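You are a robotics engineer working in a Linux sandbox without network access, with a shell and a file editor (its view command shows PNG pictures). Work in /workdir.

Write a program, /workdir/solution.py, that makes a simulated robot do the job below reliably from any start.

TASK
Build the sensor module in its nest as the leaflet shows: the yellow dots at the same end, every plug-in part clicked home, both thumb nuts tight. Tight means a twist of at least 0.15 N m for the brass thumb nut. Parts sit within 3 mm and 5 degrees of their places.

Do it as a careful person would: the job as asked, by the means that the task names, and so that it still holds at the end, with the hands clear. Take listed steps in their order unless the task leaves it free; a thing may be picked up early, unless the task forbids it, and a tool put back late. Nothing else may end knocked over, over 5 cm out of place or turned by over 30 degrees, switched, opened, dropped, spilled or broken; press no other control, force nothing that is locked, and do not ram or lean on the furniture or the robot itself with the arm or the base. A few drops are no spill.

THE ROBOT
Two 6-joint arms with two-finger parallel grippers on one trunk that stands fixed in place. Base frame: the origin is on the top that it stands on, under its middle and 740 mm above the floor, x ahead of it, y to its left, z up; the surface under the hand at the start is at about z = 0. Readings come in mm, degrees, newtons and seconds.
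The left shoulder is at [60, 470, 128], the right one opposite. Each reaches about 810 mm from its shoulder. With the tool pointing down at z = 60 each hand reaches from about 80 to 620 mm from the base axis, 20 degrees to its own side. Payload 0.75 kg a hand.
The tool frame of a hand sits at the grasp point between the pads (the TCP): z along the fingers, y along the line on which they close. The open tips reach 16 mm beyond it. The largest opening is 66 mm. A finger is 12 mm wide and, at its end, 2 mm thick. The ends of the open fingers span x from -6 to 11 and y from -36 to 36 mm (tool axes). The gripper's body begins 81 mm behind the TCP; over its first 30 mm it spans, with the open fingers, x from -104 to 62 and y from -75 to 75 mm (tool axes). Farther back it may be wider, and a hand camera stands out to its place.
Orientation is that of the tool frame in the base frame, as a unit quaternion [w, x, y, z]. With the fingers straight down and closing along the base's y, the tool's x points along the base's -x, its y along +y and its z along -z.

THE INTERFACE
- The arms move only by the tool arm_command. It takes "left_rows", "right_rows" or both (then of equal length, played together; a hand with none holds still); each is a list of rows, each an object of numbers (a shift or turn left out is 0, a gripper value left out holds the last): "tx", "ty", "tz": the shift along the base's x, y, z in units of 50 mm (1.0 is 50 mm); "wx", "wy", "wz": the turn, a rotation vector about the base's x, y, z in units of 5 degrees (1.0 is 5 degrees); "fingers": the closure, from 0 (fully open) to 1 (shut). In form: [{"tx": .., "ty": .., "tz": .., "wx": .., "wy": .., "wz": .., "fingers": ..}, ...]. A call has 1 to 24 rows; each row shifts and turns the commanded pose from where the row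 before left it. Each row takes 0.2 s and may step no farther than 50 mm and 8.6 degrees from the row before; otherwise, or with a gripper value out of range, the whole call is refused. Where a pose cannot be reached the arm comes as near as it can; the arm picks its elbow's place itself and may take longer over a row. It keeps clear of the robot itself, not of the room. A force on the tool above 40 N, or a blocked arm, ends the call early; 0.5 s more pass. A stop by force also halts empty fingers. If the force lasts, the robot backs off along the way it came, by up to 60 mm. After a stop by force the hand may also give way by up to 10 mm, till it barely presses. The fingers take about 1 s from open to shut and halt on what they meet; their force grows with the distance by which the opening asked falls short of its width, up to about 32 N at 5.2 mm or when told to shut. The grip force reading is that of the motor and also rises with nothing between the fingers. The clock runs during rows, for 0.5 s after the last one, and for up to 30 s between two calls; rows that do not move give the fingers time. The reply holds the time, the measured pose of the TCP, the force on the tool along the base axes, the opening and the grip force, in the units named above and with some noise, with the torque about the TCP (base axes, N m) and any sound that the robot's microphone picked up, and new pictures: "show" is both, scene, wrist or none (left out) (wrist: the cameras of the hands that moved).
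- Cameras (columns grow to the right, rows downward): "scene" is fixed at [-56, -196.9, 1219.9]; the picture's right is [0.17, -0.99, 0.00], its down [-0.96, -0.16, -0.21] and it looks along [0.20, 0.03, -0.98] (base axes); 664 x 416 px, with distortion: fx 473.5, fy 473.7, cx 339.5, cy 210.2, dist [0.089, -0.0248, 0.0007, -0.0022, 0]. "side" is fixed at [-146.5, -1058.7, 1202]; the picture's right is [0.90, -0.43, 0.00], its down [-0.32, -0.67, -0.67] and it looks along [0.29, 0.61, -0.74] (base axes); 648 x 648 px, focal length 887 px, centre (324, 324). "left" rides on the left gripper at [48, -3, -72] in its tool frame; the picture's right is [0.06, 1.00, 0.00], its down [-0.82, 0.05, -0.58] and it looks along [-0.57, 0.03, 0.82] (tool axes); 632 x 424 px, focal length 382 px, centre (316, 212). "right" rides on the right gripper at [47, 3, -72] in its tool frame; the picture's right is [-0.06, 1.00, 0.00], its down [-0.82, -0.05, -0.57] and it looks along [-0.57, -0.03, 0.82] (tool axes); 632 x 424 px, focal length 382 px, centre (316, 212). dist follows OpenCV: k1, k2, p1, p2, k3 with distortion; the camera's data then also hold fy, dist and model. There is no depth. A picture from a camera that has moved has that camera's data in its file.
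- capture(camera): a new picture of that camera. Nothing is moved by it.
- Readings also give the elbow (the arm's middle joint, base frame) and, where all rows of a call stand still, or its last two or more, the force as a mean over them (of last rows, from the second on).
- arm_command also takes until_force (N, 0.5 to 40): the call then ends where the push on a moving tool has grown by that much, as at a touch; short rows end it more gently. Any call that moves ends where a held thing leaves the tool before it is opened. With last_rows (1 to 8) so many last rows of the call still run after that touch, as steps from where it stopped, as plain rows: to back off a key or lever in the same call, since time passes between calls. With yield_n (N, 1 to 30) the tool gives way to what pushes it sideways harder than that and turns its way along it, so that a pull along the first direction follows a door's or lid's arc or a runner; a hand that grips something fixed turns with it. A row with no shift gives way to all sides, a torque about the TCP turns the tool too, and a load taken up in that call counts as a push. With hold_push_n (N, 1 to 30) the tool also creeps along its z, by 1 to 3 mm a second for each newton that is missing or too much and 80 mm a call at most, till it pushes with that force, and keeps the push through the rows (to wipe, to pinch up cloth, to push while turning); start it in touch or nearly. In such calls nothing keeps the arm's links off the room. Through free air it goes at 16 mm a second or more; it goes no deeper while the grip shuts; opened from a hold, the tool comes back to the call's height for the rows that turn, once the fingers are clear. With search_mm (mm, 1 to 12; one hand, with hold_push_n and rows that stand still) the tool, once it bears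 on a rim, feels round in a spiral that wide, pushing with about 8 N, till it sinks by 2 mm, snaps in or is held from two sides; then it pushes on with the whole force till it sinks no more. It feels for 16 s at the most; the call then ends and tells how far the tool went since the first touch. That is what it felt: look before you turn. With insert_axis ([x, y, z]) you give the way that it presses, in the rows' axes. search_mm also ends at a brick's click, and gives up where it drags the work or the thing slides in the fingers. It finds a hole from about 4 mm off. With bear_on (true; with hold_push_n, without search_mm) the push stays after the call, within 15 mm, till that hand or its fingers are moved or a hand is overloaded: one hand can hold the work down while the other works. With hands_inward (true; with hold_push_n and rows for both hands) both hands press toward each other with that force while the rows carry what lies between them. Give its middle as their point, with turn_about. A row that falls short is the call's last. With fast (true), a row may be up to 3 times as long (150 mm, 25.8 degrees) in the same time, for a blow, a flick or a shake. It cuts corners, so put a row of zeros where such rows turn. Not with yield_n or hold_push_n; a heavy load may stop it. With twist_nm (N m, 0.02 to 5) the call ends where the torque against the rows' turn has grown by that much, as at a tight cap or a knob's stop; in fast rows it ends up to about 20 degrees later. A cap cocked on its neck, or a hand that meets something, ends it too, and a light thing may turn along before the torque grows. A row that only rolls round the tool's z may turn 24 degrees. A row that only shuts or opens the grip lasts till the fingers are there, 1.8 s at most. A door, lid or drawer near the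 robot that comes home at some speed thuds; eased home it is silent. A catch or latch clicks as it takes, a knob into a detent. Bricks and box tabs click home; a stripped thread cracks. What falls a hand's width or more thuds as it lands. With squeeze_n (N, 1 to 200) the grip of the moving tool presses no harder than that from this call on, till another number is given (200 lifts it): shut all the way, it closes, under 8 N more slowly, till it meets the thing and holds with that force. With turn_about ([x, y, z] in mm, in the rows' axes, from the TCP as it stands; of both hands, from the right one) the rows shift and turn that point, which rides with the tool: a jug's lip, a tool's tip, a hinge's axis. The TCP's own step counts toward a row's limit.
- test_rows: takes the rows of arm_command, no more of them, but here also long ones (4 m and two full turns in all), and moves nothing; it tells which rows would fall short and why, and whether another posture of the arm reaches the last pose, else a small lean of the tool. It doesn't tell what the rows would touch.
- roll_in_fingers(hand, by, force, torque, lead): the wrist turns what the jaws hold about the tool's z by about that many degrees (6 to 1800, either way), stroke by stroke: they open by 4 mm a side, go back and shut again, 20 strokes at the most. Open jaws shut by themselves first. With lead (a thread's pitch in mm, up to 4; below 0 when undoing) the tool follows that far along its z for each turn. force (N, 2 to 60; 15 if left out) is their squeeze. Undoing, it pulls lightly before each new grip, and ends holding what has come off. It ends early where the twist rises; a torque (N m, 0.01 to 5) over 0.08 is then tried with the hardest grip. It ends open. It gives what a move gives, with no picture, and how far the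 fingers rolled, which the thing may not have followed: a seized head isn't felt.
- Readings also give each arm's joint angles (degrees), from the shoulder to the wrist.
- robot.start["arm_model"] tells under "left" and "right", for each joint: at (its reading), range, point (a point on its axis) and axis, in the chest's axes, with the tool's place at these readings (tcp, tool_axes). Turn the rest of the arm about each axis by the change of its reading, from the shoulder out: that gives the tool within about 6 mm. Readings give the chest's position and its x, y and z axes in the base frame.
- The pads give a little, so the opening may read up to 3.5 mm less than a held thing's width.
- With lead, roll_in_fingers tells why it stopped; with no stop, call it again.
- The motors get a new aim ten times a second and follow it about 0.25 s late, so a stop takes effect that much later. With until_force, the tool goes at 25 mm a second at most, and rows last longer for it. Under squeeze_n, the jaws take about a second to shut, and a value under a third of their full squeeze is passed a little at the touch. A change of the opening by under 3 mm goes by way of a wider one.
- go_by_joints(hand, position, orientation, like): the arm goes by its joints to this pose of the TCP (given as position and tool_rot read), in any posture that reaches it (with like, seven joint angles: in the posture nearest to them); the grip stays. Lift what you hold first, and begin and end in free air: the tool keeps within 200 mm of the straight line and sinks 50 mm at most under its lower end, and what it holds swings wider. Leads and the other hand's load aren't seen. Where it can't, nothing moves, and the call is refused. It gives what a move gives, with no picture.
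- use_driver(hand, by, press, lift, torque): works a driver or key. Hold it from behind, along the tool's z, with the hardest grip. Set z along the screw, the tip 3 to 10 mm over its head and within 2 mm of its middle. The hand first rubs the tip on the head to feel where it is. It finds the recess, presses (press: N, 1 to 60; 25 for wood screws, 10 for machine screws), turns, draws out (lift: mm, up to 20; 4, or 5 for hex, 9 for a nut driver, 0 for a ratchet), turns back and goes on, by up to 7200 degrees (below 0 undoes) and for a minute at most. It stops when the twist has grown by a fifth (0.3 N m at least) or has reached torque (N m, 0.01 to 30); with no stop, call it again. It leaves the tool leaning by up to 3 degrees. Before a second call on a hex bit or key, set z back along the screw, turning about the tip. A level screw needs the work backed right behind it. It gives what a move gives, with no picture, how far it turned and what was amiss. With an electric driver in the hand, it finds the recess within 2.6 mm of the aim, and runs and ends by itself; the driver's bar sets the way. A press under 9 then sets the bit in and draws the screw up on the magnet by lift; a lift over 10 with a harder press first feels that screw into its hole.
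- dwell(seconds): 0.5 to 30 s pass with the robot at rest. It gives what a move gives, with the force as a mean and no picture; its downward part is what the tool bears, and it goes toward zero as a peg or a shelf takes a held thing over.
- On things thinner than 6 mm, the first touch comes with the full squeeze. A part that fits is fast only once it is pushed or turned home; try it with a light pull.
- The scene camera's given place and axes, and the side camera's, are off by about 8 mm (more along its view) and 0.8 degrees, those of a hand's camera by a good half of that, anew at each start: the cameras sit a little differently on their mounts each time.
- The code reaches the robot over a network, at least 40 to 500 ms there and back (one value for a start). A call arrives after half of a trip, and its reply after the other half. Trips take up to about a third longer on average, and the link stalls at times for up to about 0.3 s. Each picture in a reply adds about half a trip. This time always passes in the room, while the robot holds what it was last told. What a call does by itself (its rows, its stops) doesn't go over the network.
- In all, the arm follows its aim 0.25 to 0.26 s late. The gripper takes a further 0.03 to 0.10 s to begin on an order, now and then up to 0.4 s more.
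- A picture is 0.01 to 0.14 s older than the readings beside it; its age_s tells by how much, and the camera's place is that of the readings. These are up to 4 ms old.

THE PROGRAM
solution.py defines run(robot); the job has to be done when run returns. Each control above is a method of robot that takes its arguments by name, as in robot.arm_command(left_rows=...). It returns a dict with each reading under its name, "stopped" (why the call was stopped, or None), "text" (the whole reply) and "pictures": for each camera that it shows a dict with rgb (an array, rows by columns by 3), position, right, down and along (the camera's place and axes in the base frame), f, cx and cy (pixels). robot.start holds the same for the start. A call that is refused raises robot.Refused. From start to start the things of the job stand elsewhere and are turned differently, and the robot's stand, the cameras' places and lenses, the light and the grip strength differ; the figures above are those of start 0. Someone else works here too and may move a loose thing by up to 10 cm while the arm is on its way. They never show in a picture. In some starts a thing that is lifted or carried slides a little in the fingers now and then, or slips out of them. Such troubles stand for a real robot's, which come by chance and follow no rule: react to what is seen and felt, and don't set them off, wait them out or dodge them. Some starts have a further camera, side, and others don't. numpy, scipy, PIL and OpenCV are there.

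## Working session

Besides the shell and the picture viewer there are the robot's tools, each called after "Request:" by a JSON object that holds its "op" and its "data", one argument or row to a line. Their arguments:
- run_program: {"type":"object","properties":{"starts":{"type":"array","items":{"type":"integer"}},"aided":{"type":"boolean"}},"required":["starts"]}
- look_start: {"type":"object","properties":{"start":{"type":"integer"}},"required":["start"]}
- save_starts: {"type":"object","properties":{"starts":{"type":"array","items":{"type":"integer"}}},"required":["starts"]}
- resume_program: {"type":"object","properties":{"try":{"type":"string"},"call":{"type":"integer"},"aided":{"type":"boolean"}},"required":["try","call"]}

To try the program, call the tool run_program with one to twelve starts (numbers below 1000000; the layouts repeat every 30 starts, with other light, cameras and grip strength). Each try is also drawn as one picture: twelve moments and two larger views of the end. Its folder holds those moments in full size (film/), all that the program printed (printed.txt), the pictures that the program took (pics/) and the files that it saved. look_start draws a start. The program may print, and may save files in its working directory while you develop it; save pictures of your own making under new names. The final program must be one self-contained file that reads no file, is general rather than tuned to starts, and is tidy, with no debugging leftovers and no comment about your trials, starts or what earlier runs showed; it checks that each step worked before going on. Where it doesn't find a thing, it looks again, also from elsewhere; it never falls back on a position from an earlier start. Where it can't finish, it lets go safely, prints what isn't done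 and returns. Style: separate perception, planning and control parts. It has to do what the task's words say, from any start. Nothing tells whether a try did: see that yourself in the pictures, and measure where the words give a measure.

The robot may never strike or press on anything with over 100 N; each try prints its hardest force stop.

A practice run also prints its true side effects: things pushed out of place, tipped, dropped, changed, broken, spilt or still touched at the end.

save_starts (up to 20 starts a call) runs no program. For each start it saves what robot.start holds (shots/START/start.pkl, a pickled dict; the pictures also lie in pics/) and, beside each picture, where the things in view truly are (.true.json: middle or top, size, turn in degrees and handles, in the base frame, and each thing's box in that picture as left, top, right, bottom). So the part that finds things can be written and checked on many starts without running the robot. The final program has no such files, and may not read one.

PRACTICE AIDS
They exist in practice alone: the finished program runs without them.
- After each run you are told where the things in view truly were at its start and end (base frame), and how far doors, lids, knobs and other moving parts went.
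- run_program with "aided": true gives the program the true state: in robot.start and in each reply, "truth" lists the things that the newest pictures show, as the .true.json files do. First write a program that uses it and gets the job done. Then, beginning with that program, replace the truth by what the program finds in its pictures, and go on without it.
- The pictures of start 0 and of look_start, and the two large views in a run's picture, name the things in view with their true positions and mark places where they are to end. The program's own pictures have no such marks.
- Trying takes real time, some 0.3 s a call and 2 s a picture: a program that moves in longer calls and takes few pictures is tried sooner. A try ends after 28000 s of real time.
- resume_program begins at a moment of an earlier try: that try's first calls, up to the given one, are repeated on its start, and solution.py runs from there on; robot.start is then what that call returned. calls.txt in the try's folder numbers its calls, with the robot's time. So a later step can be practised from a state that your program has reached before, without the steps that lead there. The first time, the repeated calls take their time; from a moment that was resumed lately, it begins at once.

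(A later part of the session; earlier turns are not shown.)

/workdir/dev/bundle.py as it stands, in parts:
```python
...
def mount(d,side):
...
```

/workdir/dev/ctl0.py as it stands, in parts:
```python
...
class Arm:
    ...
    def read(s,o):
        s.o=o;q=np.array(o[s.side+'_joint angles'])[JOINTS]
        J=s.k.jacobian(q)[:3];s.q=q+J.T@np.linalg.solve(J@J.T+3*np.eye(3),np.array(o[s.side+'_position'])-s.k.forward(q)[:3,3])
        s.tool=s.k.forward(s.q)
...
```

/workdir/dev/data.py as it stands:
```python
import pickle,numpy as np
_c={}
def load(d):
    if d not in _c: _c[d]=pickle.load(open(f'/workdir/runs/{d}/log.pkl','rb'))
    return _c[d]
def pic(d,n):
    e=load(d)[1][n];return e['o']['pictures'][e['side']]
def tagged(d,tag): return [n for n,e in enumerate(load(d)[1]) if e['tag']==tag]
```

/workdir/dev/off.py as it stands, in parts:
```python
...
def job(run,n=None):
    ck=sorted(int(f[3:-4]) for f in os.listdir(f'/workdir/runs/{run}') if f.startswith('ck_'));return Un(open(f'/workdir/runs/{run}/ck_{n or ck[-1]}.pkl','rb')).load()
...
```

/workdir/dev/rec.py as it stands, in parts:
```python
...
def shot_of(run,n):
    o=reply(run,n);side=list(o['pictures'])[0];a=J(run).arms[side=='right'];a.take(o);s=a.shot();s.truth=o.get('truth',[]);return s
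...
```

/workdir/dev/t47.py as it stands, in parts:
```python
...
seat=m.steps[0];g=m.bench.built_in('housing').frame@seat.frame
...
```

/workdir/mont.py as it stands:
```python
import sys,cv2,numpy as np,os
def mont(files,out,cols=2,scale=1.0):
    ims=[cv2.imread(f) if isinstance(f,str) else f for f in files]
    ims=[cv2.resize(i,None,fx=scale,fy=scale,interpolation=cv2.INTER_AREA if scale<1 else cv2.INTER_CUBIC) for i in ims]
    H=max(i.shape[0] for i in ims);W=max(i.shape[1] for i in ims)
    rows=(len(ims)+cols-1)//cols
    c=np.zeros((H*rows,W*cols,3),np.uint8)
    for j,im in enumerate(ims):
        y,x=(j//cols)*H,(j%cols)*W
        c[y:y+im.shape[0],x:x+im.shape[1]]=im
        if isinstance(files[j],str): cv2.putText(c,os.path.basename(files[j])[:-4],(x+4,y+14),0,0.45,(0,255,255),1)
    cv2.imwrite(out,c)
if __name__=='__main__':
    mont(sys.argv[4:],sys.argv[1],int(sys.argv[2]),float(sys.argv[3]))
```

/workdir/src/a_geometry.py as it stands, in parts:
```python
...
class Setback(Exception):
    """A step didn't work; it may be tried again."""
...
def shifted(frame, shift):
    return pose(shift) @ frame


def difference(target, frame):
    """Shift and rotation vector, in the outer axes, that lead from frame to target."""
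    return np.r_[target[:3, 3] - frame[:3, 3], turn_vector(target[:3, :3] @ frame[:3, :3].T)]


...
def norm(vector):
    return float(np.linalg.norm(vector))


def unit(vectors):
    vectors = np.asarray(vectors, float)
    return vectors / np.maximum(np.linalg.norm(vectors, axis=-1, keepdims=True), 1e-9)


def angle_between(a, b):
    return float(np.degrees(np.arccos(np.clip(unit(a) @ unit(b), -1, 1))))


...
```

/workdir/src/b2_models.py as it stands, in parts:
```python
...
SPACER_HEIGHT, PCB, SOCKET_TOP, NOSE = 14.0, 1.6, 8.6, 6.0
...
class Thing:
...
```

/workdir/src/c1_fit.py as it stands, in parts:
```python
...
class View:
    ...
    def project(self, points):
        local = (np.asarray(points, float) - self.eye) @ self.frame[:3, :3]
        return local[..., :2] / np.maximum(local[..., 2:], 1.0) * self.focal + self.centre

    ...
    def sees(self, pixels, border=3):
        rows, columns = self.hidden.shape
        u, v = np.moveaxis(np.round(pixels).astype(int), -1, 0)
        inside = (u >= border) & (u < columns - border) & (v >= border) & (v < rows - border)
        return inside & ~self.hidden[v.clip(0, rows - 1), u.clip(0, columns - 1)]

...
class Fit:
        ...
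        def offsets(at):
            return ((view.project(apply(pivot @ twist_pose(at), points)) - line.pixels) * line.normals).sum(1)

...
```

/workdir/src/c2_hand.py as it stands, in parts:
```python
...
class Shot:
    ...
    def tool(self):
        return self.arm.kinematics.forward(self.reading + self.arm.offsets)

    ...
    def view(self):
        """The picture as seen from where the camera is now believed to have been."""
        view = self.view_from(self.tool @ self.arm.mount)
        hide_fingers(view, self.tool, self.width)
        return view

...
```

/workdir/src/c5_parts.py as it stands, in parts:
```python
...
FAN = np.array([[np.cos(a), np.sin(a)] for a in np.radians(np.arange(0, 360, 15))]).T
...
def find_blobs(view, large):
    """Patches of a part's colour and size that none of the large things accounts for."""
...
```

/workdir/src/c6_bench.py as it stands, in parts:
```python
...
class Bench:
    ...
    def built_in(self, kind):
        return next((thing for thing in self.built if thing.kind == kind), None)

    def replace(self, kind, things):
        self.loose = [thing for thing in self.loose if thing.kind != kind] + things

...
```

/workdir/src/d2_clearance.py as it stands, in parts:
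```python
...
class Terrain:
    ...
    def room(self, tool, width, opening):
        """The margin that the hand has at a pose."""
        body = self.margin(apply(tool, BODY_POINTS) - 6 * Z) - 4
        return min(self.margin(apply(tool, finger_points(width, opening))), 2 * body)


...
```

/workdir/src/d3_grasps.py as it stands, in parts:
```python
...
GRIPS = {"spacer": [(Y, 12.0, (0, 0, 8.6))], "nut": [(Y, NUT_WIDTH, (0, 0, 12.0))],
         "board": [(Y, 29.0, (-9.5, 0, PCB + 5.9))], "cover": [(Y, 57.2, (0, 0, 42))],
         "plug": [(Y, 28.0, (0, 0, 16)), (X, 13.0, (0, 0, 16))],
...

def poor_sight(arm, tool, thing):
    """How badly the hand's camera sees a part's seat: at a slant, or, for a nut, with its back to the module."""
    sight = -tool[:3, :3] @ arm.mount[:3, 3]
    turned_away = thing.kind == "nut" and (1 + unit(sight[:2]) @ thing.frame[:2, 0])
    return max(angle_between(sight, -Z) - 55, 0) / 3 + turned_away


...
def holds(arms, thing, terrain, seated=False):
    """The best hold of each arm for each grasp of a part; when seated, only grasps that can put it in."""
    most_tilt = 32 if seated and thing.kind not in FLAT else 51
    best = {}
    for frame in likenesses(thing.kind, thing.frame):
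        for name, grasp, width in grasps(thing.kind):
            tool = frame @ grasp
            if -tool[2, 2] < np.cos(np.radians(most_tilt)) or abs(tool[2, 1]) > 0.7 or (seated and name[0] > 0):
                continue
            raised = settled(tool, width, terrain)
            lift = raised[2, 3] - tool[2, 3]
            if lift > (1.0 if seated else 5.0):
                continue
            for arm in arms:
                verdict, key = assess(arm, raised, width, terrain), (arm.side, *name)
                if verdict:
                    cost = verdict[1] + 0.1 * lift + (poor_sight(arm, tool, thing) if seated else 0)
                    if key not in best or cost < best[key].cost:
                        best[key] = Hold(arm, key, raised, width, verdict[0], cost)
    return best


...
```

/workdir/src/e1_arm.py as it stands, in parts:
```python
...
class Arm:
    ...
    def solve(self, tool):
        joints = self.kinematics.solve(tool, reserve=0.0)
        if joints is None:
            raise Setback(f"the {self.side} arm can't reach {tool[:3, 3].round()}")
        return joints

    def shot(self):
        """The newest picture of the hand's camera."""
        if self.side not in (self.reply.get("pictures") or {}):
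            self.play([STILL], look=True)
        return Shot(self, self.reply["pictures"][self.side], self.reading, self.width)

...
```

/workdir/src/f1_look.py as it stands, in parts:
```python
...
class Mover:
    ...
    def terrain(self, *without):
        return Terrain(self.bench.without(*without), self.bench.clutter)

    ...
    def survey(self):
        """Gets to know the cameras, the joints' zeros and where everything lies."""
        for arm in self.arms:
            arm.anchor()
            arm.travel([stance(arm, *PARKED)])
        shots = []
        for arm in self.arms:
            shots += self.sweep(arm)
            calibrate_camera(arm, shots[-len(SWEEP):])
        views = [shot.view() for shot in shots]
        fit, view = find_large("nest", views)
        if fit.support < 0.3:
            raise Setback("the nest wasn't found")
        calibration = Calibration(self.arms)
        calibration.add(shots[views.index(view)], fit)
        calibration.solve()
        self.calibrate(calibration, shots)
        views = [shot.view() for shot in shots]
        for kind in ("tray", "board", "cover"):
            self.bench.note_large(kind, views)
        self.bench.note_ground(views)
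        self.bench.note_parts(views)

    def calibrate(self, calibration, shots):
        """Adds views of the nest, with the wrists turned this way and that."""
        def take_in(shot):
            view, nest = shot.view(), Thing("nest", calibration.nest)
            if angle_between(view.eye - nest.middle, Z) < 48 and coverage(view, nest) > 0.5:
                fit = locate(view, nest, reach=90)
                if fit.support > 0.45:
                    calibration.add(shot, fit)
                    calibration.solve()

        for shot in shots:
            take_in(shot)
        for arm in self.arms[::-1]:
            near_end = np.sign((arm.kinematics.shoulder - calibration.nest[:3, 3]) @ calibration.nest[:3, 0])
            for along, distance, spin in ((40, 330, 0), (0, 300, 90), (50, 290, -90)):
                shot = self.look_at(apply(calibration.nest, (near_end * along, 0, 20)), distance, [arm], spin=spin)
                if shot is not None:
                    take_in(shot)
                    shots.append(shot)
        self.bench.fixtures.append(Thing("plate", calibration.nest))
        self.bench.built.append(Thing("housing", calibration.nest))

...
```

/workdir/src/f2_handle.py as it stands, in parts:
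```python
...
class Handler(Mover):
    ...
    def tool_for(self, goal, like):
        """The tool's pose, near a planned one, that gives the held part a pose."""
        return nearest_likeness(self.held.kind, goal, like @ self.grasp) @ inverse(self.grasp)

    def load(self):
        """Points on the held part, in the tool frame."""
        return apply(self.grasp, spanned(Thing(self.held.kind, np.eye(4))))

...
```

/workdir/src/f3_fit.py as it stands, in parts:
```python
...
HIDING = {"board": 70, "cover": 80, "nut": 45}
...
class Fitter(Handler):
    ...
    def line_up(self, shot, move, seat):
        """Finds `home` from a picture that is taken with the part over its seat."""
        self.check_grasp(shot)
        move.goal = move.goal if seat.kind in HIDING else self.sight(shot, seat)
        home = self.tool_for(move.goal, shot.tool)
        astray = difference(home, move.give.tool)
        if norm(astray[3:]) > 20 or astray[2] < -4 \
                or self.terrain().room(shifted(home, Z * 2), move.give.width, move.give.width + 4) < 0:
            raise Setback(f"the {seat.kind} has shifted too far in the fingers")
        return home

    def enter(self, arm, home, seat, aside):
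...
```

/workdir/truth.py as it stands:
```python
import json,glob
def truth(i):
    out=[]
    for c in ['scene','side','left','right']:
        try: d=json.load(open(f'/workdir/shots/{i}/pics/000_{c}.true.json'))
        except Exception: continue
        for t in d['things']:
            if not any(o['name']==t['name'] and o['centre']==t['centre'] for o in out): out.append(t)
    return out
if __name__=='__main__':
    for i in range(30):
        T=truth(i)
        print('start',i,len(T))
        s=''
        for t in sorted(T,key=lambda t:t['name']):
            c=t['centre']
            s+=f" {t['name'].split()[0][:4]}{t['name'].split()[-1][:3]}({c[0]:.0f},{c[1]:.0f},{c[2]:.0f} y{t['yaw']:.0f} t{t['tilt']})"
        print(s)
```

```bash
cd /workdir && cat dev/harness.py dev/spy.py dev/drive.py dev/rec.py; cat dev/t48.py
```

```text
# ---- development harness (not part of the final program)
import pickle,time,os,sys,traceback
np.set_printoptions(suppress=True,linewidth=200,precision=2)
LOG=open('log.txt','w')
def say(*a): print(*a,file=LOG,flush=True)
class Tap:
    def __init__(s,robot,n=0): s._r=robot;s.start=robot.start;s.Refused=robot.Refused;s.n=n;s.last=robot.start
    def __getstate__(s): return {'n':s.n}
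    def __setstate__(s,d): s.__dict__.update(d)
    def __getattr__(s,n):
        if n.startswith('_'): raise AttributeError(n)
        f=getattr(s._r,n)
        def g(**k):
            s.n+=1;o=f(**k);s.last=o;side=k.get('hand') or k.get('camera') or ('left' if 'left_rows' in k else 'right')
            if side not in('left','right'): side='left'
            rows=k.get(side+'_rows',[]);extra=' '.join(l for l in o['text'].split('\n') if l and not any(l.startswith(p) for p in('left joints allow','right joints allow','clock','left_','right_','chest','Pict','pict','truth')))[:260]
            say(f"#{s.n} t{o['clock']:.1f} {n[:6]} {side[0]} r{len(rows)}",{a:b for a,b in k.items() if a not in('left_rows','right_rows','show','hand','position','orientation','like','camera')} or '',np.array(o[side+'_position']).round(1),'w',o[side+'_width'],'F',np.array(o[side+'_contact_force']).round(0),*(['Mz',o[side+'_moment'][2]] if abs(o[side+'_moment'][2])>0 and len(rows)>20 and 'fingers' in rows[0] and len(rows[0])==1 else []),o['stopped'] or '',extra)
            if o.get('pictures'):
                os.makedirs('shots',exist_ok=True);pickle.dump({**o,'pictures':{c:{**p,'rgb':cv2.imencode('.png',p['rgb'])[1]} for c,p in o['pictures'].items()}},open(f'shots/{s.n}.pkl','wb'))
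            return o
        return g
NPIC=[0]
def snap(view,things,tag,others=()):
    im=cv2.resize(np.ascontiguousarray(view.rgb.clip(0,255).astype(np.uint8)[...,::-1]),None,fx=2,fy=2,interpolation=cv2.INTER_CUBIC)
    for k,t in enumerate(things):
        for u,v in (outline(view,t,[o for o in list(others)+list(things) if o is not t]).pixels+.5)*2-.5: cv2.circle(im,(int(round(u*4)),int(round(v*4))),5,[(255,0,255),(0,255,255),(0,0,255)][k%3],-1,cv2.LINE_AA,2)
    NPIC[0]+=1;name=f'v{NPIC[0]:03d}_{tag}.jpg'.replace(' ','_');cv2.imwrite(name,np.ascontiguousarray(im[::-1,::-1]),[1,85]);return name
def fmt(F): return f"{F[:3,3].round(1)} tilt{angle_between(F[:3,2],Z):.1f} yaw{heading(F[:3,0]):.1f}"
class Pk(pickle.Pickler):
    def persistent_id(s,o): return o.__name__ if isinstance(o,type) and globals().get(o.__name__) is o and o.__module__==Tap.__module__ else None
class Un(pickle.Unpickler):
    def persistent_load(s,n): return globals()[n]
def checkpoint(job,tag):
    Pk(open(f'ck_{job.robot.n}.pkl','wb')).dump(job);say('CHECKPOINT',job.robot.n,tag)
def restore(robot,path):
    job=Un(open(path,'rb')).load();tap=job.robot;tap._r=robot;tap.start=tap.last=robot.start;tap.Refused=robot.Refused;return job
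def true(job,kind,near):
    T=[t for t in job.robot.last.get('truth',[]) if kind.split()[0] in t['name'] and 'rest' not in t['name'] and 'kit' not in t['name']]
    if T: t=min(T,key=lambda t:norm(np.array(t['centre'])-near));say('  TRUE',t['centre'],'tilt',t['tilt'],'yaw',t['yaw'],t['foot_top_z'])
import resource
T0=time.time();JOB=[None];LIMIT=[4];TILT=[0]
def _spy():
    g=globals();ft=g['fit_thing']
    def note(tag,view,thing,f,others,pv):
        d=difference(inverse(pv)@f.frame@inverse(thing.frame)@pv,np.eye(4));name=snap(view,[Thing(thing.kind,f.frame)],tag+'_'+thing.kind,[o for o in others if o is not thing])
        say('  fit',tag,thing.kind,f'sup{f.support:.2f} n{f.count}',d.round(1),name)
        pickle.dump(dict(n=JOB[0].robot.n,frame=view.frame,thing=(thing.kind,thing.frame,thing.light),others=[(o.kind,o.frame) for o in others if o is not thing],result=f.frame,pivot=pv),open('shots/'+name[:4]+'.fit','wb'))
    def fit_thing(view,thing,spread,others=(),pivot=None,reaches=(12,6,4)):
        f=ft(view,thing,spread,others,pivot,reaches);caller=sys._getframe(1).f_code.co_name
        if caller not in('identify','locate','refit','fit_in_hand'): note(caller,view,thing,f,others,pose(thing.middle) if pivot is None else pivot)
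        if caller=='confirm': true(JOB[0],thing.kind,thing.middle)
        return f
    g['fit_thing']=fit_thing;rf=g['refit'];ih=g['fit_in_hand']
    def refit(view,thing,others):
        f=rf(view,thing,others);note('refit',view,thing,f,others,pose(thing.middle));return f
    def fit_in_hand(shot,thing,others):
        f=ih(shot,thing,others);note('hand',shot.view() if thing.kind in LARGE else shot.grip_view(),thing,f,others,shot.tool@pose(PAD));return f
    fo=Imprint.follow
    def follow(s,shot):
        M,l=fo(s,shot);d=difference(inverse(pose(PAD))@M@pose(PAD),np.eye(4));say(f'  follow l{l:.2f}',*([] if norm(d)<.01 else ['MOVED' if norm(d)>1.2 else '',d[[0,2,4]].round(1)]));return M,l
    Imprint.follow=follow;li=g['lean_in_socket']
    def lean_in_socket(view,thing,others):
        f,a=li(view,thing,others);say(f'  LEAN {a:.1f}');true(JOB[0],thing.kind,thing.middle);return f,a
    g['lean_in_socket']=lean_in_socket
    g['refit']=refit;g['fit_in_hand']=fit_in_hand;st=Arm.step
    def step(s,target,*a,**k): st(s,target,*a,**k);say('     miss',difference(s.tool,target))
    Arm.step=step;pm=g['plan_move'];tr=Arm.trace;HOME=[np.eye(4)]
    def trace(s,stations,**k): tr(s,stations,**k);say('     miss',difference(s.tool,HOME[0]),'H')
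    Arm.trace=trace;en=Fitter.enter
    def enter(s,arm,home,seat,aside):
        if TILT[0] and seat.on=='board': pv=s.bench.built_in('board').frame@seat.frame;TILT[0]*=-1;home=pv@pose(rotation=turn(Y*TILT[0]))@inverse(pv)@home
        HOME[0]=home;r=en(s,arm,home,seat,aside);say('  ENTER',aside,r,difference(arm.tool,home)[:3].round(1));return r
    Fitter.enter=enter
    def plan_move(*a,**k):
        t=time.process_time();m=pm(*a,**k);say('  plan',m.take.key[0],*map(int,m.take.key[1:]),'final' if m.final else fmt(m.goal),f'cost{m.take.cost:.1f}+{m.give.cost:.1f} open{m.take.opening:.0f},{m.give.opening:.0f} tilt{angle_between(m.take.tool[:3,2],-Z):.0f},{angle_between(m.give.tool[:3,2],-Z):.0f} cpu{time.process_time()-t:.1f}');return m
    g['plan_move']=plan_move;fi=Job.fill;fd=Job.find;ins=Job.inspect;rc=Job.recover
    def fill(s,seat): JOB[0]=s;checkpoint(s,seat.kind);say('=====',seat.kind,f"t{s.robot.last['clock']:.0f} cpu{time.process_time():.0f} real{time.time()-T0:.0f} rss{resource.getrusage(0).ru_maxrss>>10}");NS[1]=0;fi(s,seat)
    def inspect(s,thing):
        r=ins(s,thing);a=s.active
        name=snap(a.shot().view(),[t for t in s.bench.loose if t.kind!='tray' and norm(t.middle-thing.middle)<200],'inspect_'+thing.kind)
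        say('  inspected',thing.kind,r and (fmt(r.frame),round(r.doubt,2)),'was',thing.middle.round(),name);true(s,thing.kind,thing.middle);return r
    NS=[0,0]
    def recover(s,seat):
        say('SETBACK',sys.exc_info()[1]);NS[0]+=1;NS[1]+=1
        rc(s,seat)
        if NS[0]>LIMIT[0]: raise RuntimeError('too many setbacks')
        if NS[1]>=3: raise LookupError('skip')
    Job.fill=fill;Job.inspect=inspect;Job.recover=recover
_spy()
def run(robot):
    S=int(os.getcwd().split('start')[-1]);cfg={};exec(open('/workdir/dev/cfg.py').read(),globals(),cfg)
    if robot.start['clock']>0: m=restore(robot,'/workdir/runs/'+cfg['RESUME'][S]);m.steps=cfg.get('RSTEPS',lambda s,S:s)(m.steps,S);sv=lambda s:None
    else: m=Job(Tap(robot));m.steps=cfg['STEPS'](m.steps,S);sv=Job.survey
    JOB[0]=m;TILT[0]=cfg.get('TILT',{}).get(S,0);LIMIT[0]=cfg.get('LIMIT',4);Job.survey=lambda s:None
    try:
        sv(m)
        while m.steps:
            try: m.build()
            except LookupError as e:
                say('SKIP',m.steps[0].kind,e);print('SKIP',m.steps[0].kind,e)
                if m.steps.pop(0).kind in('board','cover'): break
        m.finish();say('DONE',f'real{time.time()-T0:.0f}')
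    except Exception as e: say(traceback.format_exc());print(repr(e),'left',[s.kind for s in m.steps])
from off import *
_J={}
def J(run):
    if run not in _J: _J[run]=job(run)
    return _J[run]
def records(run,tag,kind=''):
    "fit records of a run: (name, rec)"
    out=[]
    for f in sorted(glob.glob(f'/workdir/runs/{run}/v*_{tag}_{kind}*.jpg')):
        p=f'/workdir/runs/{run}/shots/'+os.path.basename(f)[:4]+'.fit'
        if os.path.exists(p): r=pickle.load(open(p,'rb'));r['run']=run;r['name']=os.path.basename(f)[:4];out.append(r)
    return out
def reply(run,n):
    while not os.path.exists(f'/workdir/runs/{run}/shots/{n}.pkl'): n-=1
    o=pickle.load(open(f'/workdir/runs/{run}/shots/{n}.pkl','rb'))
    for p in o['pictures'].values(): p['rgb']=cv2.imdecode(p['rgb'],1)
    return o
def shot_of(run,n):
    o=reply(run,n);side=list(o['pictures'])[0];a=J(run).arms[side=='right'];a.take(o);s=a.shot();s.truth=o.get('truth',[]);return s
def parts(r):
    s=shot_of(r['run'],r['n']);k,F,l=r['thing'];return s,Thing(k,F,light=l),[Thing(a,b) for a,b in r['others']]
def over(view,things,others=(),box=(190,165,440,415),z=2):
    im=cv2.resize(np.ascontiguousarray(view.rgb.clip(0,255).astype(np.uint8)[...,::-1]),None,fx=z,fy=z,interpolation=cv2.INTER_CUBIC)
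    for k,t in enumerate(things):
        for u,v in (outline(view,t,others).pixels+.5)*z-.5: cv2.circle(im,(int(round(u*4)),int(round(v*4))),4,[(255,0,255),(0,255,255),(0,0,255)][k%3],-1,cv2.LINE_AA,2)
    im=im[::-1,::-1]
    return np.ascontiguousarray(im if box is None else im[int(box[1]*z):int(box[3]*z),int(box[0]*z):int(box[2]*z)])
def sheet(ims,cols,path='/tmp/m.png',labels=None):
    ims=[i.copy() for i in ims]
    for i,l in zip(ims,labels or []): cv2.putText(i,l,(3,14),0,.45,(0,255,255),1,cv2.LINE_AA)
    ims+= [np.zeros_like(ims[0])]*(-len(ims)%cols)
    cv2.imwrite(path,np.vstack([np.hstack(ims[i:i+cols]) for i in range(0,len(ims),cols)]))
from rec import *
from truth import truth
import sys
NM={'spacer':'spacer','plug':'plug','fuse':'fuse','relay':'relay','red card':'red','blue card':'blue','yellow card':'yellow','nut':'nut','board':'circuit','cover':'cover'}
for run in sorted(os.path.basename(d) for p in sys.argv[1:] for d in glob.glob(f'/workdir/runs/{p}*')):
    ck=min(int(f[3:-4]) for f in os.listdir(f'/workdir/runs/{run}') if f.startswith('ck_'));m=job(run,ck);S=int(run.split('start')[1])%30
    T=truth(S);T=list(T.values()) if isinstance(T,dict) else T;used=set();fp=[];good=[]
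    for t in m.bench.loose:
        if t.kind=='tray': continue
        c=[i for i,x in enumerate(T) if NM[t.kind] in x['name'] and norm((np.array(x['centre'])-t.middle)[:2])<20]
        if c: used.add(c[0]);good.append(t.doubt)
        else: fp.append(f"{t.kind}({t.middle[0]:.0f},{t.middle[1]:.0f} d{t.doubt:.2f} r{t.seen_from:.0f})")
    print(run[4:],f'maxd{max(good):.2f}','FP',' '.join(fp),'MISS',[(x['name'],x['centre']) for i,x in enumerate(T) if i not in used and any(n in x['name'] for n in NM.values())])
```

```bash
cd /workdir && grep -n -B8 -A6 "at its end" runs/025_start4/log.txt | cut -c1-330 | head -60; python3 - <<'P'
import pickle
s=pickle.load(open('shots/0/start.pkl','rb'))
print(s['arm_model']['left']['range'])
P
cat src/c3_layout.py src/c2_hand.py
```

```text
573-===== plug t541 cpu53 real967 rss376
574-#262 t544.2 arm_co l r9  [119.9 291.6 142.8] w 65.9 F [  4. -11.   2.]  
575-  inspected plug ('[130.5 330.2  -0.2] tilt0.2 yaw132.8', 0.16) was [131. 328.  11.] v079_inspect_plug.jpg
576-  TRUE [131.0, 330.0, 12.0] tilt 0 yaw 131.0 [0.0, 23.0]
577-  plan left 0 -20 final cost2.6+3.1 open42,42 tilt20,20 cpu1.0
578-#263 t551.2 arm_co l r24  [127.5 319.  129.4] w 41.9 F [-4.  4. -3.]  
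579-#264 t555.4 arm_co l r18  [124.8 332.8  52.4] w 41.9 F [ 2. -1.  8.]  
580-  fit refit plug sup0.69 n222 [ 0.3 -0.1 -0.7  0.3  0.2 -0.8] v080_refit_plug.jpg
581:#265 t556.7 arm_co l r2  [125.8 331.3  48.8] w 41.9 F [-2.  4.  4.]  left hand out of reach, approached as far as the arm can: row 2 (row 2: joint 6 at its end (1 is at the shoulder); short by 5.0 mm and 1.0 degrees)
582-SETBACK the left arm stopped: out of reach
583-#266 t557.7 arm_co l r1  [125.7 331.6  48.1] w 49.9 F [-2.  5.  3.]  
584-#267 t559.4 arm_co l r5  [126.7 332.7 117.4] w 49.9 F [-0. -2. -8.]  
585-#268 t560.2 go_by_ l r0  [126.7 332.3 118.4] w 49.9 F [ 0. -2.  0.]  
586-#269 t562.3 arm_co l r7  [159.  305.5 142.3] w 65.9 F [ 1. -1. -6.]  
587-  inspected plug ('[130.8 329.5  -0.1] tilt0.2 yaw132.5', 0.13) was [131. 330.  11.] v081_inspect_plug.jpg
[[-175.0, 175.0], [-104.0, 70.0], [0.0, 0.0], [2.0, 178.0], [-175.0, 175.0], [-105.0, 126.0], [-175.0, 175.0]]
# =============================================================================
# Perception: colours, and the large things as seen from above
# =============================================================================

AREA_LOW, AREA_HIGH = np.array([-200.0, -860.0]), np.array([800.0, 860.0])


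def colour_masks(rgb):
    """Sorts white-balanced colours into the classes that the things of the job have."""
    hue, saturation, value = np.moveaxis(cv2.cvtColor(rgb.astype(np.float32), cv2.COLOR_RGB2HSV), -1, 0)
    vivid = (saturation > 0.42) & (saturation * value > 22)
    blue = (hue > 195) & (hue < 245)
    return {"bench": blue & (saturation > 0.27) & (saturation < 0.62) & (value > 62),
            "dark": (value < 105) & (saturation < 0.25),
            "light": (value >= 105) & (saturation < 0.25),
            "clear": (hue > 150) & (hue < 235) & (saturation > 0.05) & (saturation < 0.3) & (value > 85),
            "white": (value >= 112) & (saturation < 0.2),
            "red": vivid & ((hue < 14) | (hue > 340)),
            "warm": (saturation > 0.35) & (saturation * value > 14) & (hue >= 14) & (hue < 75),
            "green": (saturation > 0.3) & (saturation * value > 16) & (hue > 100) & (hue < 170),
            "blue": blue & (hue > 214) & (saturation > 0.62) & (value > 70)}


class Mosaic:
    """The share of the views that show each colour class at each place of a level plane."""

    CELL = 4.0

    def __init__(self, views, height):
        xs, ys = (np.arange(low, high, self.CELL) for low, high in zip(AREA_LOW, AREA_HIGH))
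        self.points = np.stack([*np.meshgrid(xs, ys, indexing="ij"), np.full((len(xs), len(ys)), float(height))], -1)
        self.share, total = {}, np.full(self.points.shape[:2], 1e-6)
        for view in views:
            pixels = view.project(self.points)
            steepness = -unit(self.points - view.eye)[..., 2]
            weight = view.sees(pixels) * (view.depth(self.points) > 20) * steepness ** 4
            total += weight
            for name, mask in colour_masks(view.colours(pixels)).items():
                self.share[name] = self.share.get(name, 0) + weight * mask
        self.share = {name: (share / total).astype(np.float32) for name, share in self.share.items()}
        self.seen = total > 1e-3

    def under(self, thing, margin):
        local = apply(inverse(thing.frame), self.points)[..., :2]
        return ((local > thing.solid.low[:2] - margin) & (local < thing.solid.high[:2] + margin)).all(-1)

    def rectangles(self, inside, outside, length, width, yaws=range(0, 180, 5), open_behind=False):
        """The likeliest places and turns of a rectangle of one look on a ground of another, the best first."""
        reach = int((np.hypot(length, width) / 2 + 24) / self.CELL)
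        grid = np.stack(np.meshgrid(*[np.arange(-reach, reach + 1) * self.CELL] * 2, indexing="ij"), -1)
        scores = []
        for yaw in yaws:
            local = grid @ turn(Z * yaw)[:2, :2]
            beyond = (np.abs(local) - [length / 2, width / 2]).max(-1)
            core, ring = beyond < 0, (beyond > 2) & (beyond < 24) & ~(open_behind & (local[..., 0] > 0))
            scores.append(sum(cv2.filter2D(share, -1, (kernel / kernel.sum()).astype(np.float32), borderType=0)
                              for share, kernel in ((inside, core), (outside, ring))))
        best = np.max(scores, 0)
        while best.max() > 0.5:
            cell = np.unravel_index(best.argmax(), best.shape)
            yield flat_pose(*self.points[cell][:2], 0, yaws[np.argmax([score[cell] for score in scores])])
            best[np.linalg.norm(self.points - self.points[cell], axis=2) < length / 2] = -np.inf


def coverage(view, thing):
    """How much of a thing's top the view has in sight, weighted by its size in the picture."""
    solid = thing.solid
    grid = np.stack(np.meshgrid(*np.linspace(solid.low, solid.high, 9).T[:2], solid.high[2]), -1).reshape(-1, 3)
    points = apply(thing.frame, grid)
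    depth = view.depth(points)
    return float((view.sees(view.project(points)) * (depth > 20) / np.maximum(depth, 250)).mean() * view.focal)


def locate(view, thing, others=(), reach=70, spread=(15, 15, 15, 5, 5, 5), turns=range(-8, 9, 2)):
    """Fits a thing whose place in the picture is only roughly known."""
    others = overlapping(view, thing, others)
    frame = search(view, outline(view, thing, others, 7), reach, turns) @ thing.frame
    return fit_thing(view, Thing(thing.kind, frame), spread, others, reaches=(14, 8, 5, 4))


# kind: height at which it is looked for, its colours, the size of that patch, the turns that it may have
LARGE = {"nest": (12, ("light",), 350, 100, (0, 180)), "tray": (8, ("dark",), 209, 219, (0, 90, 180, 270)),
         "board": (4, ("green",), 180, 46, (0, 180)), "cover": (30, ("clear",), 230, 66, (0,))}


def find_large(kind, views, known=(), spread=(15, 15, 15, 5, 5, 5)):
    """The best fit of a large thing and the view that gave it, leaving out the places of known things."""
    height, colours, length, width, turns = LARGE[kind]
    mosaic = Mosaic(views, height)
    inside = sum(mosaic.share[name] for name in colours)
    for other in known:
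        inside[mosaic.under(other, 5)] = 0
    best = Fit(np.eye(4)), None
    for place in itertools.islice(mosaic.rectangles(inside, mosaic.share["bench"] - inside, length, width), 3):
        for yaw in turns:
            thing = Thing(kind, place @ flat_pose(0, 0, 0, yaw) @ pose(-SHAPES[kind].middle * [1, 1, 0]))
            view = max(views, key=lambda view: coverage(view, thing))
            fit = locate(view, thing, known, 45, spread)
            if fit.count > 100 and fit.support > best[0].support:
                best = fit, view
        if best[0].support > 0.55:
            break
    return best


def find_leaflet(ground, known):
    """The leaflet, by the light strip that it shows along its foot."""
    light = ground.share["light"].copy()
    for other in known:
        light[ground.under(other, 15)] = 0
    places = ground.rectangles(light, ground.share["bench"] - light, 50, 420, range(-45, 46, 3), open_behind=True)
    place = next(places, None)
    return None if place is None else Thing("leaflet", place @ pose(-27 * X))
# =============================================================================
# Perception: the fingers in the hand camera's picture
# =============================================================================

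OPEN, TIP = 66.0, 16.0
TIP_SPAN = (-1.05, 8.75)
PAD = np.array([sum(TIP_SPAN) / 2, 0, TIP - 4.9])


def finger_corners(width, side, back):
    """The corners of a finger's cross section, `back` mm behind its tip, in the tool frame."""
    far, near = TIP_SPAN[0] - 0.366 * back, TIP_SPAN[1] + 0.2 * back
    inner, outer = width / 2 - 0.12 + 0.102 * back, width / 2 + 2.02 + 0.437 * back
    return np.array([[x, side * y, TIP - back] for x in (far, near) for y in (inner, outer)])


def finger_outline(view, frame, width):
    points, tangents = [], []
    for side in (1, -1):
        tip, base = finger_corners(width, side, 0), finger_corners(width, side, 50)
        for begin, end, shares in ((base[0], tip[0], np.linspace(0, 0.97, 36)),
                                   (tip[0], tip[2], np.linspace(0.15, 0.85, 10)),
                                   (tip[3], base[3], np.linspace(0.03, 0.7, 30))):
            points.append(begin + shares[:, None] * (end - begin))
            tangents.append(np.tile(side * unit(end - begin), (len(shares), 1)))
    points, tangents = np.concatenate(points), np.concatenate(tangents)
    pixels = view.project(apply(frame, points))
    normals = image_normals(view, apply(frame, points), tangents @ frame[:3, :3].T)
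    keep = view.sees(pixels, 6)
    steps = np.tile(contrast(np.array(BENCH, float), np.array(FINGER, float)) * [1, 0.3, 0.3, 0.3], (keep.sum(), 1))
    return Outline(points[keep], pixels[keep], normals[keep], steps, np.zeros(keep.sum(), bool), None)


def fit_mount(view, width, doubt=1.0):
    """The camera's true pose in the tool frame, from the fingers' outline in a view given in that frame."""
    spread = doubt * np.array([4, 3, 4, 0.3, 0.3, 0.3])
    fit = align(view, lambda at, _: finger_outline(view, at, width), np.eye(4), spread,
                pose(view.eye), (40, 20, 8, 4) if doubt >= 1 else (8, 4))
    fit.frame = inverse(fit.frame) @ view.frame
    return fit


def hide_fingers(view, tool, width, margin=3):
    mask = np.zeros(view.hidden.shape, np.uint8)
    for side in (1, -1):
        near, far = finger_corners(width, side, 0), finger_corners(width, side, 66)
        knuckle = [[x, side * (width / 2 + y), z] for x in (20, 33.5) for y in (5, 34) for z in (-36, -52)]
        for corners in (np.vstack([near, far]), np.vstack([knuckle, far])):
            pixels = view.project(apply(tool, corners)).clip(-5000, 5000)
            cv2.fillConvexPoly(mask, cv2.convexHull(np.round(pixels).astype(np.int32)), 1)
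    view.hidden = cv2.dilate(mask, np.ones((2 * margin + 1, 2 * margin + 1), np.uint8)) > 0


def camera_frame(picture):
    axes = np.array([picture["right"], picture["down"], picture["along"]]).T
    return pose(picture["position"], Rotation.from_matrix(axes).as_matrix())


class Shot:
    """A hand camera's picture with the readings that go with it."""

    def __init__(self, arm, picture, reading, width):
        self.arm, self.picture, self.reading, self.width = arm, picture, reading, width

    @property
    def tool(self):
        return self.arm.kinematics.forward(self.reading + self.arm.offsets)

    def view_from(self, frame):
        picture, gain = self.picture, self.arm.gain
        clipped = ((picture["rgb"].astype(np.float32) - 236) / 14).clip(0, 1)
        glare = clipped * clipped[..., :1] * (235 - 255 * gain).clip(0)
        return View(picture["rgb"] * gain + glare, frame, picture["f"], (picture["cx"], picture["cy"]))

    def view(self):
        """The picture as seen from where the camera is now believed to have been."""
        view = self.view_from(self.tool @ self.arm.mount)
        hide_fingers(view, self.tool, self.width)
        return view

    def grip_view(self):
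        """The view for a small part between the fingers, which they can't hide."""
        view = self.view()
        view.hidden, view.backdrop = view.backdrop, view.hidden
        return view


def calibrate_camera(arm, shots):
    """Sets an arm's white balance from the bench's blue and its camera's mount from the fingers."""
    pixels = np.concatenate([shot.picture["rgb"][::6, ::6].reshape(-1, 3) for shot in shots]).astype(float)
    red, green, blue = pixels.T + 1
    bench = (blue > 1.3 * red) & (green > 1.1 * red) & (blue > 1.05 * green) & (blue > 70)
    if bench.sum() > 500:
        arm.gain = (BENCH / np.median(pixels[bench], axis=0)).astype(np.float32)
    fits = sorted((fit_mount(shot.view_from(arm.given_mount), shot.width) for shot in shots), key=lambda fit: -fit.support)
    steps = [difference(fit.frame, arm.given_mount) for fit in fits[:5] if fit.support > 0.75 * fits[0].support]
    arm.mount = stepped(arm.given_mount, np.median(steps, axis=0))
```

```bash
cd /workdir && python3 - <<'P'
import re
def sub(f,a,b,n=1):
    s=open(f).read(); assert s.count(a)>=1,(f,a); open(f,'w').write(s.replace(a,b,n))
g='src/d3_grasps.py'
sub(g,'"board": [(Y, 29.0, (-9.5, 0, PCB + 5.9))], "cover"','"board": [(axis, 29.0, (-9.5, 0, PCB + 5.9)) for axis in (Y, -Y)], "cover"')
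sub(g,'''def poor_sight(arm, tool, thing):
    """How badly the hand's camera sees a part's seat: at a slant, or, for a nut, with its back to the module."""
    sight = -tool[:3, :3] @ arm.mount[:3, 3]
    turned_away = thing.kind == "nut" and (1 + unit(sight[:2]) @ thing.frame[:2, 0])
    return max(angle_between(sight, -Z) - 55, 0) / 3 + turned_away
''','''def seating_cost(arm, tool, thing):
    """What makes a hold poor for putting a part in: a stretched arm, a slanting view, a nut seen from the module."""
    sight = -tool[:3, :3] @ arm.mount[:3, 3]
    turned_away = thing.kind == "nut" and (1 + unit(sight[:2]) @ thing.frame[:2, 0])
    stretch = max(50 - arm.kinematics.solve(tool)[2], 0)
    return stretch / 4 + max(angle_between(sight, -Z) - 55, 0) / 3 + turned_away
''')
sub(g,'(poor_sight(arm, tool, thing) if seated else 0)','(seating_cost(arm, raised, thing) if seated else 0)')
sub(g,'''            if -tool[2, 2] < np.cos(np.radians(most_tilt)) or abs(tool[2, 1]) > 0.7 or (seated and name[0] > 0):''','''            if -tool[2, 2] < np.cos(np.radians(most_tilt)) or abs(tool[2, 1]) > 0.7 or (seated and not grasp[1, 1]):''')
f='src/f1_look.py'
sub(f,'''        self.bench.fixtures.append(Thing("plate"''','''        for arm in self.arms:
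            arm.kinematics.limits += arm.offsets[:, None]
        self.bench.fixtures.append(Thing("plate"''')
f='src/f3_fit.py'
sub(f,'''        move.goal = move.goal if seat.kind in HIDING else self.sight(shot, seat)
        home = self.tool_for(move.goal, shot.tool)
        astray = difference(home, move.give.tool)
        if norm(astray[3:]) > 20 or astray[2] < -4 \\
                or self.terrain().room(shifted(home, Z * 2), move.give.width, move.give.width + 4) < 0:
            raise Setback(f"the {seat.kind} has shifted too far in the fingers")
        return home
''','''        seated = self.tool_for(self.bench.built_in(seat.on).frame @ seat.frame, shot.tool)
        astray = difference(seated, move.give.tool)
        if norm(astray[3:]) > 20 or astray[2] < -4 \\
                or self.terrain().room(shifted(seated, Z * 2), move.give.width, move.give.width + 4) < 0:
            raise Setback(f"the {seat.kind} has shifted too far in the fingers")
        move.goal = move.goal if seat.kind in HIDING else self.sight(shot, seat)
        return self.tool_for(move.goal, shot.tool)
''')
P
python3 - <<'P'
import re
print(open('/workdir/dev/off.py').read())
P
cat dev/t47.py; cd dev; python3 t48.py 025; cd ..; python3 - <<'P'
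from truth import truth
for i in (15,16,17,18,19,21,22,28):
    T=truth(i);T=list(T.values()) if isinstance(T,dict) else T
    print(i,[(x['name'][:12],[int(c) for c in x['centre']],x['tilt'],x['yaw']) for x in T if (5<x['tilt']<85 or 95<x['tilt']<175)])
P
```

```text
from lib import *
import os,re,json
_c=os.getcwd();os.chdir('/tmp');exec(open('/workdir/dev/harness.py').read());os.chdir(_c)
def job(run,n=None):
    ck=sorted(int(f[3:-4]) for f in os.listdir(f'/workdir/runs/{run}') if f.startswith('ck_'));return Un(open(f'/workdir/runs/{run}/ck_{n or ck[-1]}.pkl','rb')).load()
def shots(run,m):
    "call number -> Shot"
    W={int(a):float(b) for a,b in re.findall(r'^#(\d+) .*? w ([\d.]+) F',open(f'/workdir/runs/{run}/log.txt').read(),re.M)};out={}
    for f in sorted(glob.glob(f'/workdir/runs/{run}/pics/*_left.json')+glob.glob(f'/workdir/runs/{run}/pics/*_right.json')):
        n,side=os.path.basename(f)[:-5].split('_');n=int(n);out[n]=(f,side,W.get(n,66))
    return out
def load(m,entry):
    f,side,w=entry;p=json.load(open(f));p=p.get('camera',p);a=m.arms[side=='right'];p['rgb']=cv2.imread(f[:-5]+'.png')[...,::-1].copy()
    for k,al in (('f','focal'),): 
        if k not in p: p[k]=p[al]
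    return Shot(a,p,a.kinematics.solve(camera_frame(p)@inverse(a.given_mount),-5),w)

from rec import *
m=job('025_start9');b=m.bench.of_kind('board')[0];print(fmt(b.frame));T=m.terrain(b)
print([(t.kind,t.middle.round()) for t in m.bench.loose if t.middle[1]<0])
tk=holds(m.arms,b,T);print('takes',{(k[0][0],int(k[2])):round(h.cost,1) for k,h in tk.items()})
seat=m.steps[0];g=m.bench.built_in('housing').frame@seat.frame
st=holds(m.arms,Thing('board',g),T,True);print('seats',{(k[0][0],int(k[2])):round(h.cost,1) for k,h in st.items()})
sp=free_spots(m.bench,T);print(sp)
for s in sp: print(s,[y for y in range(0,360,30) if T.heights(spanned(Thing('board',resting('board',turn(Z*y),*s,0))))[3].max()==0])
k=m.arms[1].kinematics
for name,gr,w in grasps('board'):
    t=b.frame@gr
    if -t[2,2]>.8: print(int(name[1]),k.solve(t,-50).round(),k.solve(t) is not None,T.room(settled(t,w,T),w,43))
print(k.limits)
start0 maxd0.35 FP spacer(311,61 d0.14 r943) MISS []
start10 maxd0.29 FP relay(251,-437 d0.15 r811) relay(255,-507 d0.34 r906) MISS []
start11 maxd0.40 FP relay(449,-749 d0.32 r446) relay(553,-752 d0.31 r560) spacer(587,-744 d0.26 r580) relay(199,-454 d0.36 r901) MISS []
start12 maxd0.32 FP spacer(392,-702 d0.29 r452) spacer(379,-261 d0.15 r1135) MISS []
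start14 maxd0.26 FP spacer(-62,43 d0.22 r652) spacer(407,-607 d0.19 r1046) relay(531,797 d0.18 r1211) MISS []
start2 maxd0.29 FP spacer(383,-801 d0.32 r540) spacer(433,-799 d0.25 r589) relay(-53,12 d0.23 r630) spacer(626,-799 d0.28 r673) relay(232,-362 d0.30 r705) relay(247,-405 d0.18 r779) relay(469,-811 d0.20 r1135) MISS []
start4 maxd0.23 FP spacer(392,-700 d0.22 r468) relay(347,-713 d0.24 r966) relay(465,-703 d0.21 r1024) MISS []
start9 maxd0.35 FP relay(589,-713 d0.15 r562) relay(254,-327 d0.15 r797) relay(249,-403 d0.36 r896) MISS []
15 [('circuit boar', [207, -520, 17], 6, -121.0)]
16 [('circuit boar', [67, -265, 12], 18, 173.0)]
17 [('circuit boar', [78, -281, 15], 21, -24.0), ('blade fuse', [179, 222, 7], 102, 2.0)]
18 [('circuit boar', [236, -441, 15], 8, -113.0)]
19 [('brass thumb ', [348, 448, 11], 53, 163.0)]
21 [('blade fuse', [322, 451, 7], 101, -79.0)]
22 [('circuit boar', [303, -369, 12], 19, -87.0)]
28 [('circuit boar', [279, -353, 17], 34, -2.0)]
```

```bash
cd /workdir/dev && ls -t | head -8; cat t49.py 2>/dev/null; cat lib.py | head -30
```

```text
exp_w.py
t49.py
t48.py
t47.py
cfg.py
ins.py
drive.py
spy.py
from rec import *
out=[]
for run in sorted(os.path.basename(d) for d in glob.glob('/workdir/runs/025*')):
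    for r in records(run,'hand'):
        s,t,o=parts(r);tr=[x for x in o if x.kind=='tray']
        if not tr or t.kind in LARGE or tr[0].distance([*t.middle[:2],4])[0]>0: continue
        s0=shot_of(run,r['n']-1);t0=t.at(s0.tool@inverse(s.tool)@t.frame);res=[]
        v0,v=s0.view(),s.view()
        a=fit_thing(v0,tr[0],(2,2,.5,.2,.2,1),o+[t0],reaches=(10,5,4));b=fit_thing(v,tr[0].at(a.frame),(1,1,.5,.2,.2,.5),o+[t],reaches=(6,4))
        px=surroundings(v0,t0.middle,26);px=np.unique(np.concatenate([px+d for d in ((0,0),(2,0),(0,2),(2,2))]),axis=0);px=px[v0.sees(px)]
        near=np.zeros(len(px),bool)
        for d in ((0,0),(5,0),(-5,0),(0,5),(0,-5),(0,10),(0,-10)): near|=np.isfinite(cast([t0],v0.eye,v0.rays(px+d))[0])
        px=px[~near];E0,E1=edge_strength(v0),edge_strength(v)
        c=max(np.corrcoef(E0[px[:,1],px[:,0]].ravel(),E1[(px[:,1]+dy).clip(0,423),px[:,0]+dx].ravel())[0,1] for dx in range(-6,7,2) for dy in range(-8,9,2))
        out.append(f"{run[9:]}{t.kind[:3]} {a.support:.2f}>{b.support:.2f} c{c:.1f}")
print(' | '.join(out))
m=job('025_start4',min(int(f[3:-4]) for f in os.listdir('/workdir/runs/025_start4') if f.startswith('ck_')))
ims=[]
for run,p in (('025_start4',(392,-700,7)),('025_start9',(254,-327,14)),('025_start2',(383,-801,7)),('025_start0',(311,61,7)),('025_start11',(449,-749,7)),('025_start12',(379,-261,7))):
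    best=None
    for n in sorted(int(f[:-4]) for f in os.listdir(f'/workdir/runs/{run}/shots') if f.endswith('pkl'))[:20]:
        v=shot_of(run,n).view();px=v.project(np.array(p,float))
        if v.sees(px) and v.depth(p)>0 and (best is None or v.depth(p)<best[0]): best=v.depth(p),v,px
    _,v,px=best;im=np.ascontiguousarray(v.rgb.clip(0,255).astype(np.uint8)[...,::-1]);cv2.circle(im,tuple(px.astype(int)),16,(255,0,255));ims.append(cv2.resize(im[::-1,::-1],None,fx=.66,fy=.66))
sheet(ims,3)
import sys,glob,pickle,time
sys.path.insert(0,'/workdir');sys.path.insert(0,'/workdir/dev')
for _f in sorted(glob.glob('/workdir/src/*.py')): exec(compile(open(_f).read(),_f,'exec'))
from data import *
from mont import mont
np.set_printoptions(suppress=True,linewidth=200,precision=2)
def qR(q): return Rotation.from_quat(np.roll(q,-1)).as_matrix()
def camframe(p): return pose(p['position'],Rotation.from_matrix(np.array([p['right'],p['down'],p['along']]).T).as_matrix())
def toolpose(o,side): return pose(o[side+'_position'],qR(o[side+'_tool_rot']))
def draw(view,lines,scale=2,crop=None,flip=True):
    im=cv2.resize(np.ascontiguousarray(view.rgb[...,::-1]),None,fx=scale,fy=scale,interpolation=cv2.INTER_CUBIC)
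    for k,px in enumerate(lines):
        for u,v in (px+.5)*scale-.5: cv2.circle(im,(int(round(u*4)),int(round(v*4))),4,[(255,0,255),(0,255,255),(0,0,255)][k%3],-1,cv2.LINE_AA,2)
    if crop:
        c=np.concatenate(lines).mean(0)*scale if len(crop)==2 else np.array(crop[2:])*scale
        x=int(np.clip(c[0]-crop[0]/2,0,im.shape[1]-crop[0]));y=int(np.clip(c[1]-crop[1]/2,0,im.shape[0]-crop[1]));im=im[y:y+crop[1],x:x+crop[0]]
    return np.ascontiguousarray(im[::-1,::-1]) if flip else im
```

```bash
cd /workdir/dev && cat > t50.py <<'P'
from rec import *
from truth import truth
for run in sorted(os.path.basename(d) for d in glob.glob('/workdir/runs/025*')):
    ck=min(int(f[3:-4]) for f in os.listdir(f'/workdir/runs/{run}') if f.startswith('ck_'));m=job(run,ck);S=int(run.split('start')[1])%30
    T=truth(S);T=list(T.values()) if isinstance(T,dict) else T;W=np.array([x['centre'] for x in T if 'spacer' in x['name'] or 'relay' in x['name']]);tp=[];fp=[]
    for n in sorted(int(f[:-4]) for f in os.listdir(f'/workdir/runs/{run}/shots') if f.endswith('pkl')):
        if n>ck: break
        v=shot_of(run,n).view()
        for b in find_blobs(v,m.bench.large):
            if b.colour!='white' or min(norm(b.place-p) for p in m.bench.shoulders)>700: continue
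            ring=np.round(v.project(b.place*[1,1,0]+36*np.c_[FAN.T,0*FAN[0]])).astype(int);ring=ring[v.sees(ring)]
            hi=np.percentile(v.smooth[b.pixels[:,1],b.pixels[:,0],0],90);r=v.smooth[ring[:,1],ring[:,0],0]
            (tp if np.linalg.norm((W-b.place)[:,:2],axis=1).min()<25 else fp).append((hi/np.median(r),hi/np.percentile(r,75),hi))
    tp=np.array(tp);print(run[4:],len(tp),'TP low',np.sort(tp[:,0])[:4],np.sort(tp[:,1])[:3],np.sort(tp[:,2])[:3].round(),'FP',' '.join('%.2f/%.2f/%.0f'%f for f in sorted(fp)))
P
python3 t50.py
```

```text
start0 34 TP low [1.83 1.87 1.98 2.04] [1.77 1.86 1.97] [196. 199. 200.] FP 1.50/1.48/145 2.08/2.01/219 2.15/2.01/178 2.22/2.15/228 2.31/2.30/206 2.34/2.24/244 2.36/2.34/251 2.69/2.51/266
start10 35 TP low [2.05 2.06 2.11 2.13] [2.   2.02 2.08] [197. 199. 200.] FP 0.98/0.93/104 1.08/1.02/111 1.70/1.67/182 1.93/1.90/184 1.97/1.94/202 2.84/2.68/155
start11 28 TP low [2.12 2.17 2.24 2.27] [2.07 2.09 2.21] [185. 195. 200.] FP 1.01/0.96/105 1.03/0.96/106 1.04/0.97/106 1.09/1.03/100 2.72/2.69/246 2.78/2.74/284 3.80/3.70/211 3.85/3.75/249
start12 29 TP low [1.5  2.24 2.33 2.33] [1.48 2.16 2.27] [173. 198. 205.] FP 1.04/1.03/106 1.53/1.49/162 2.08/2.02/196 3.47/3.30/214 3.77/3.61/243 3.86/3.78/254 4.04/3.98/268
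start14 26 TP low [1.51 2.04 2.09 2.16] [1.48 1.99 2.02] [148. 192. 193.] FP 0.99/0.98/112 1.04/1.02/119 2.25/2.18/239 2.31/2.11/220 2.59/1.42/106 3.26/3.16/216 3.61/3.49/210
start2 20 TP low [1.96 1.96 2.12 2.14] [1.83 1.88 1.96] [187. 205. 210.] FP 0.95/0.92/113 1.02/1.00/105 1.03/1.02/105 1.05/1.02/108 1.06/1.05/107 1.07/0.99/112 1.38/1.25/116 1.60/1.58/166 1.76/1.71/176 2.23/2.15/227 2.26/2.22/259 2.33/2.27/253 2.46/2.41/244 2.48/2.40/256 2.49/2.41/257 2.50/2.46/250
start4 33 TP low [1.   1.75 2.07 2.08] [0.91 1.11 1.39] [192. 194. 196.] FP 1.03/1.01/106 1.03/1.01/106 1.04/1.04/108 1.65/1.63/153 1.67/1.66/156 1.85/1.71/188 1.94/1.92/188 2.11/2.01/206 2.14/2.11/231 2.21/2.14/219 2.39/2.35/223 3.48/3.36/224
start9 29 TP low [1.18 1.93 2.04 2.07] [1.18 1.9  2.03] [124. 188. 190.] FP 0.94/0.88/103 1.01/1.00/102 1.04/1.00/103 1.06/0.98/108 2.03/2.00/212 2.19/2.10/219 2.34/2.26/227 2.37/2.32/233 3.14/3.10/205 3.28/3.12/198
```

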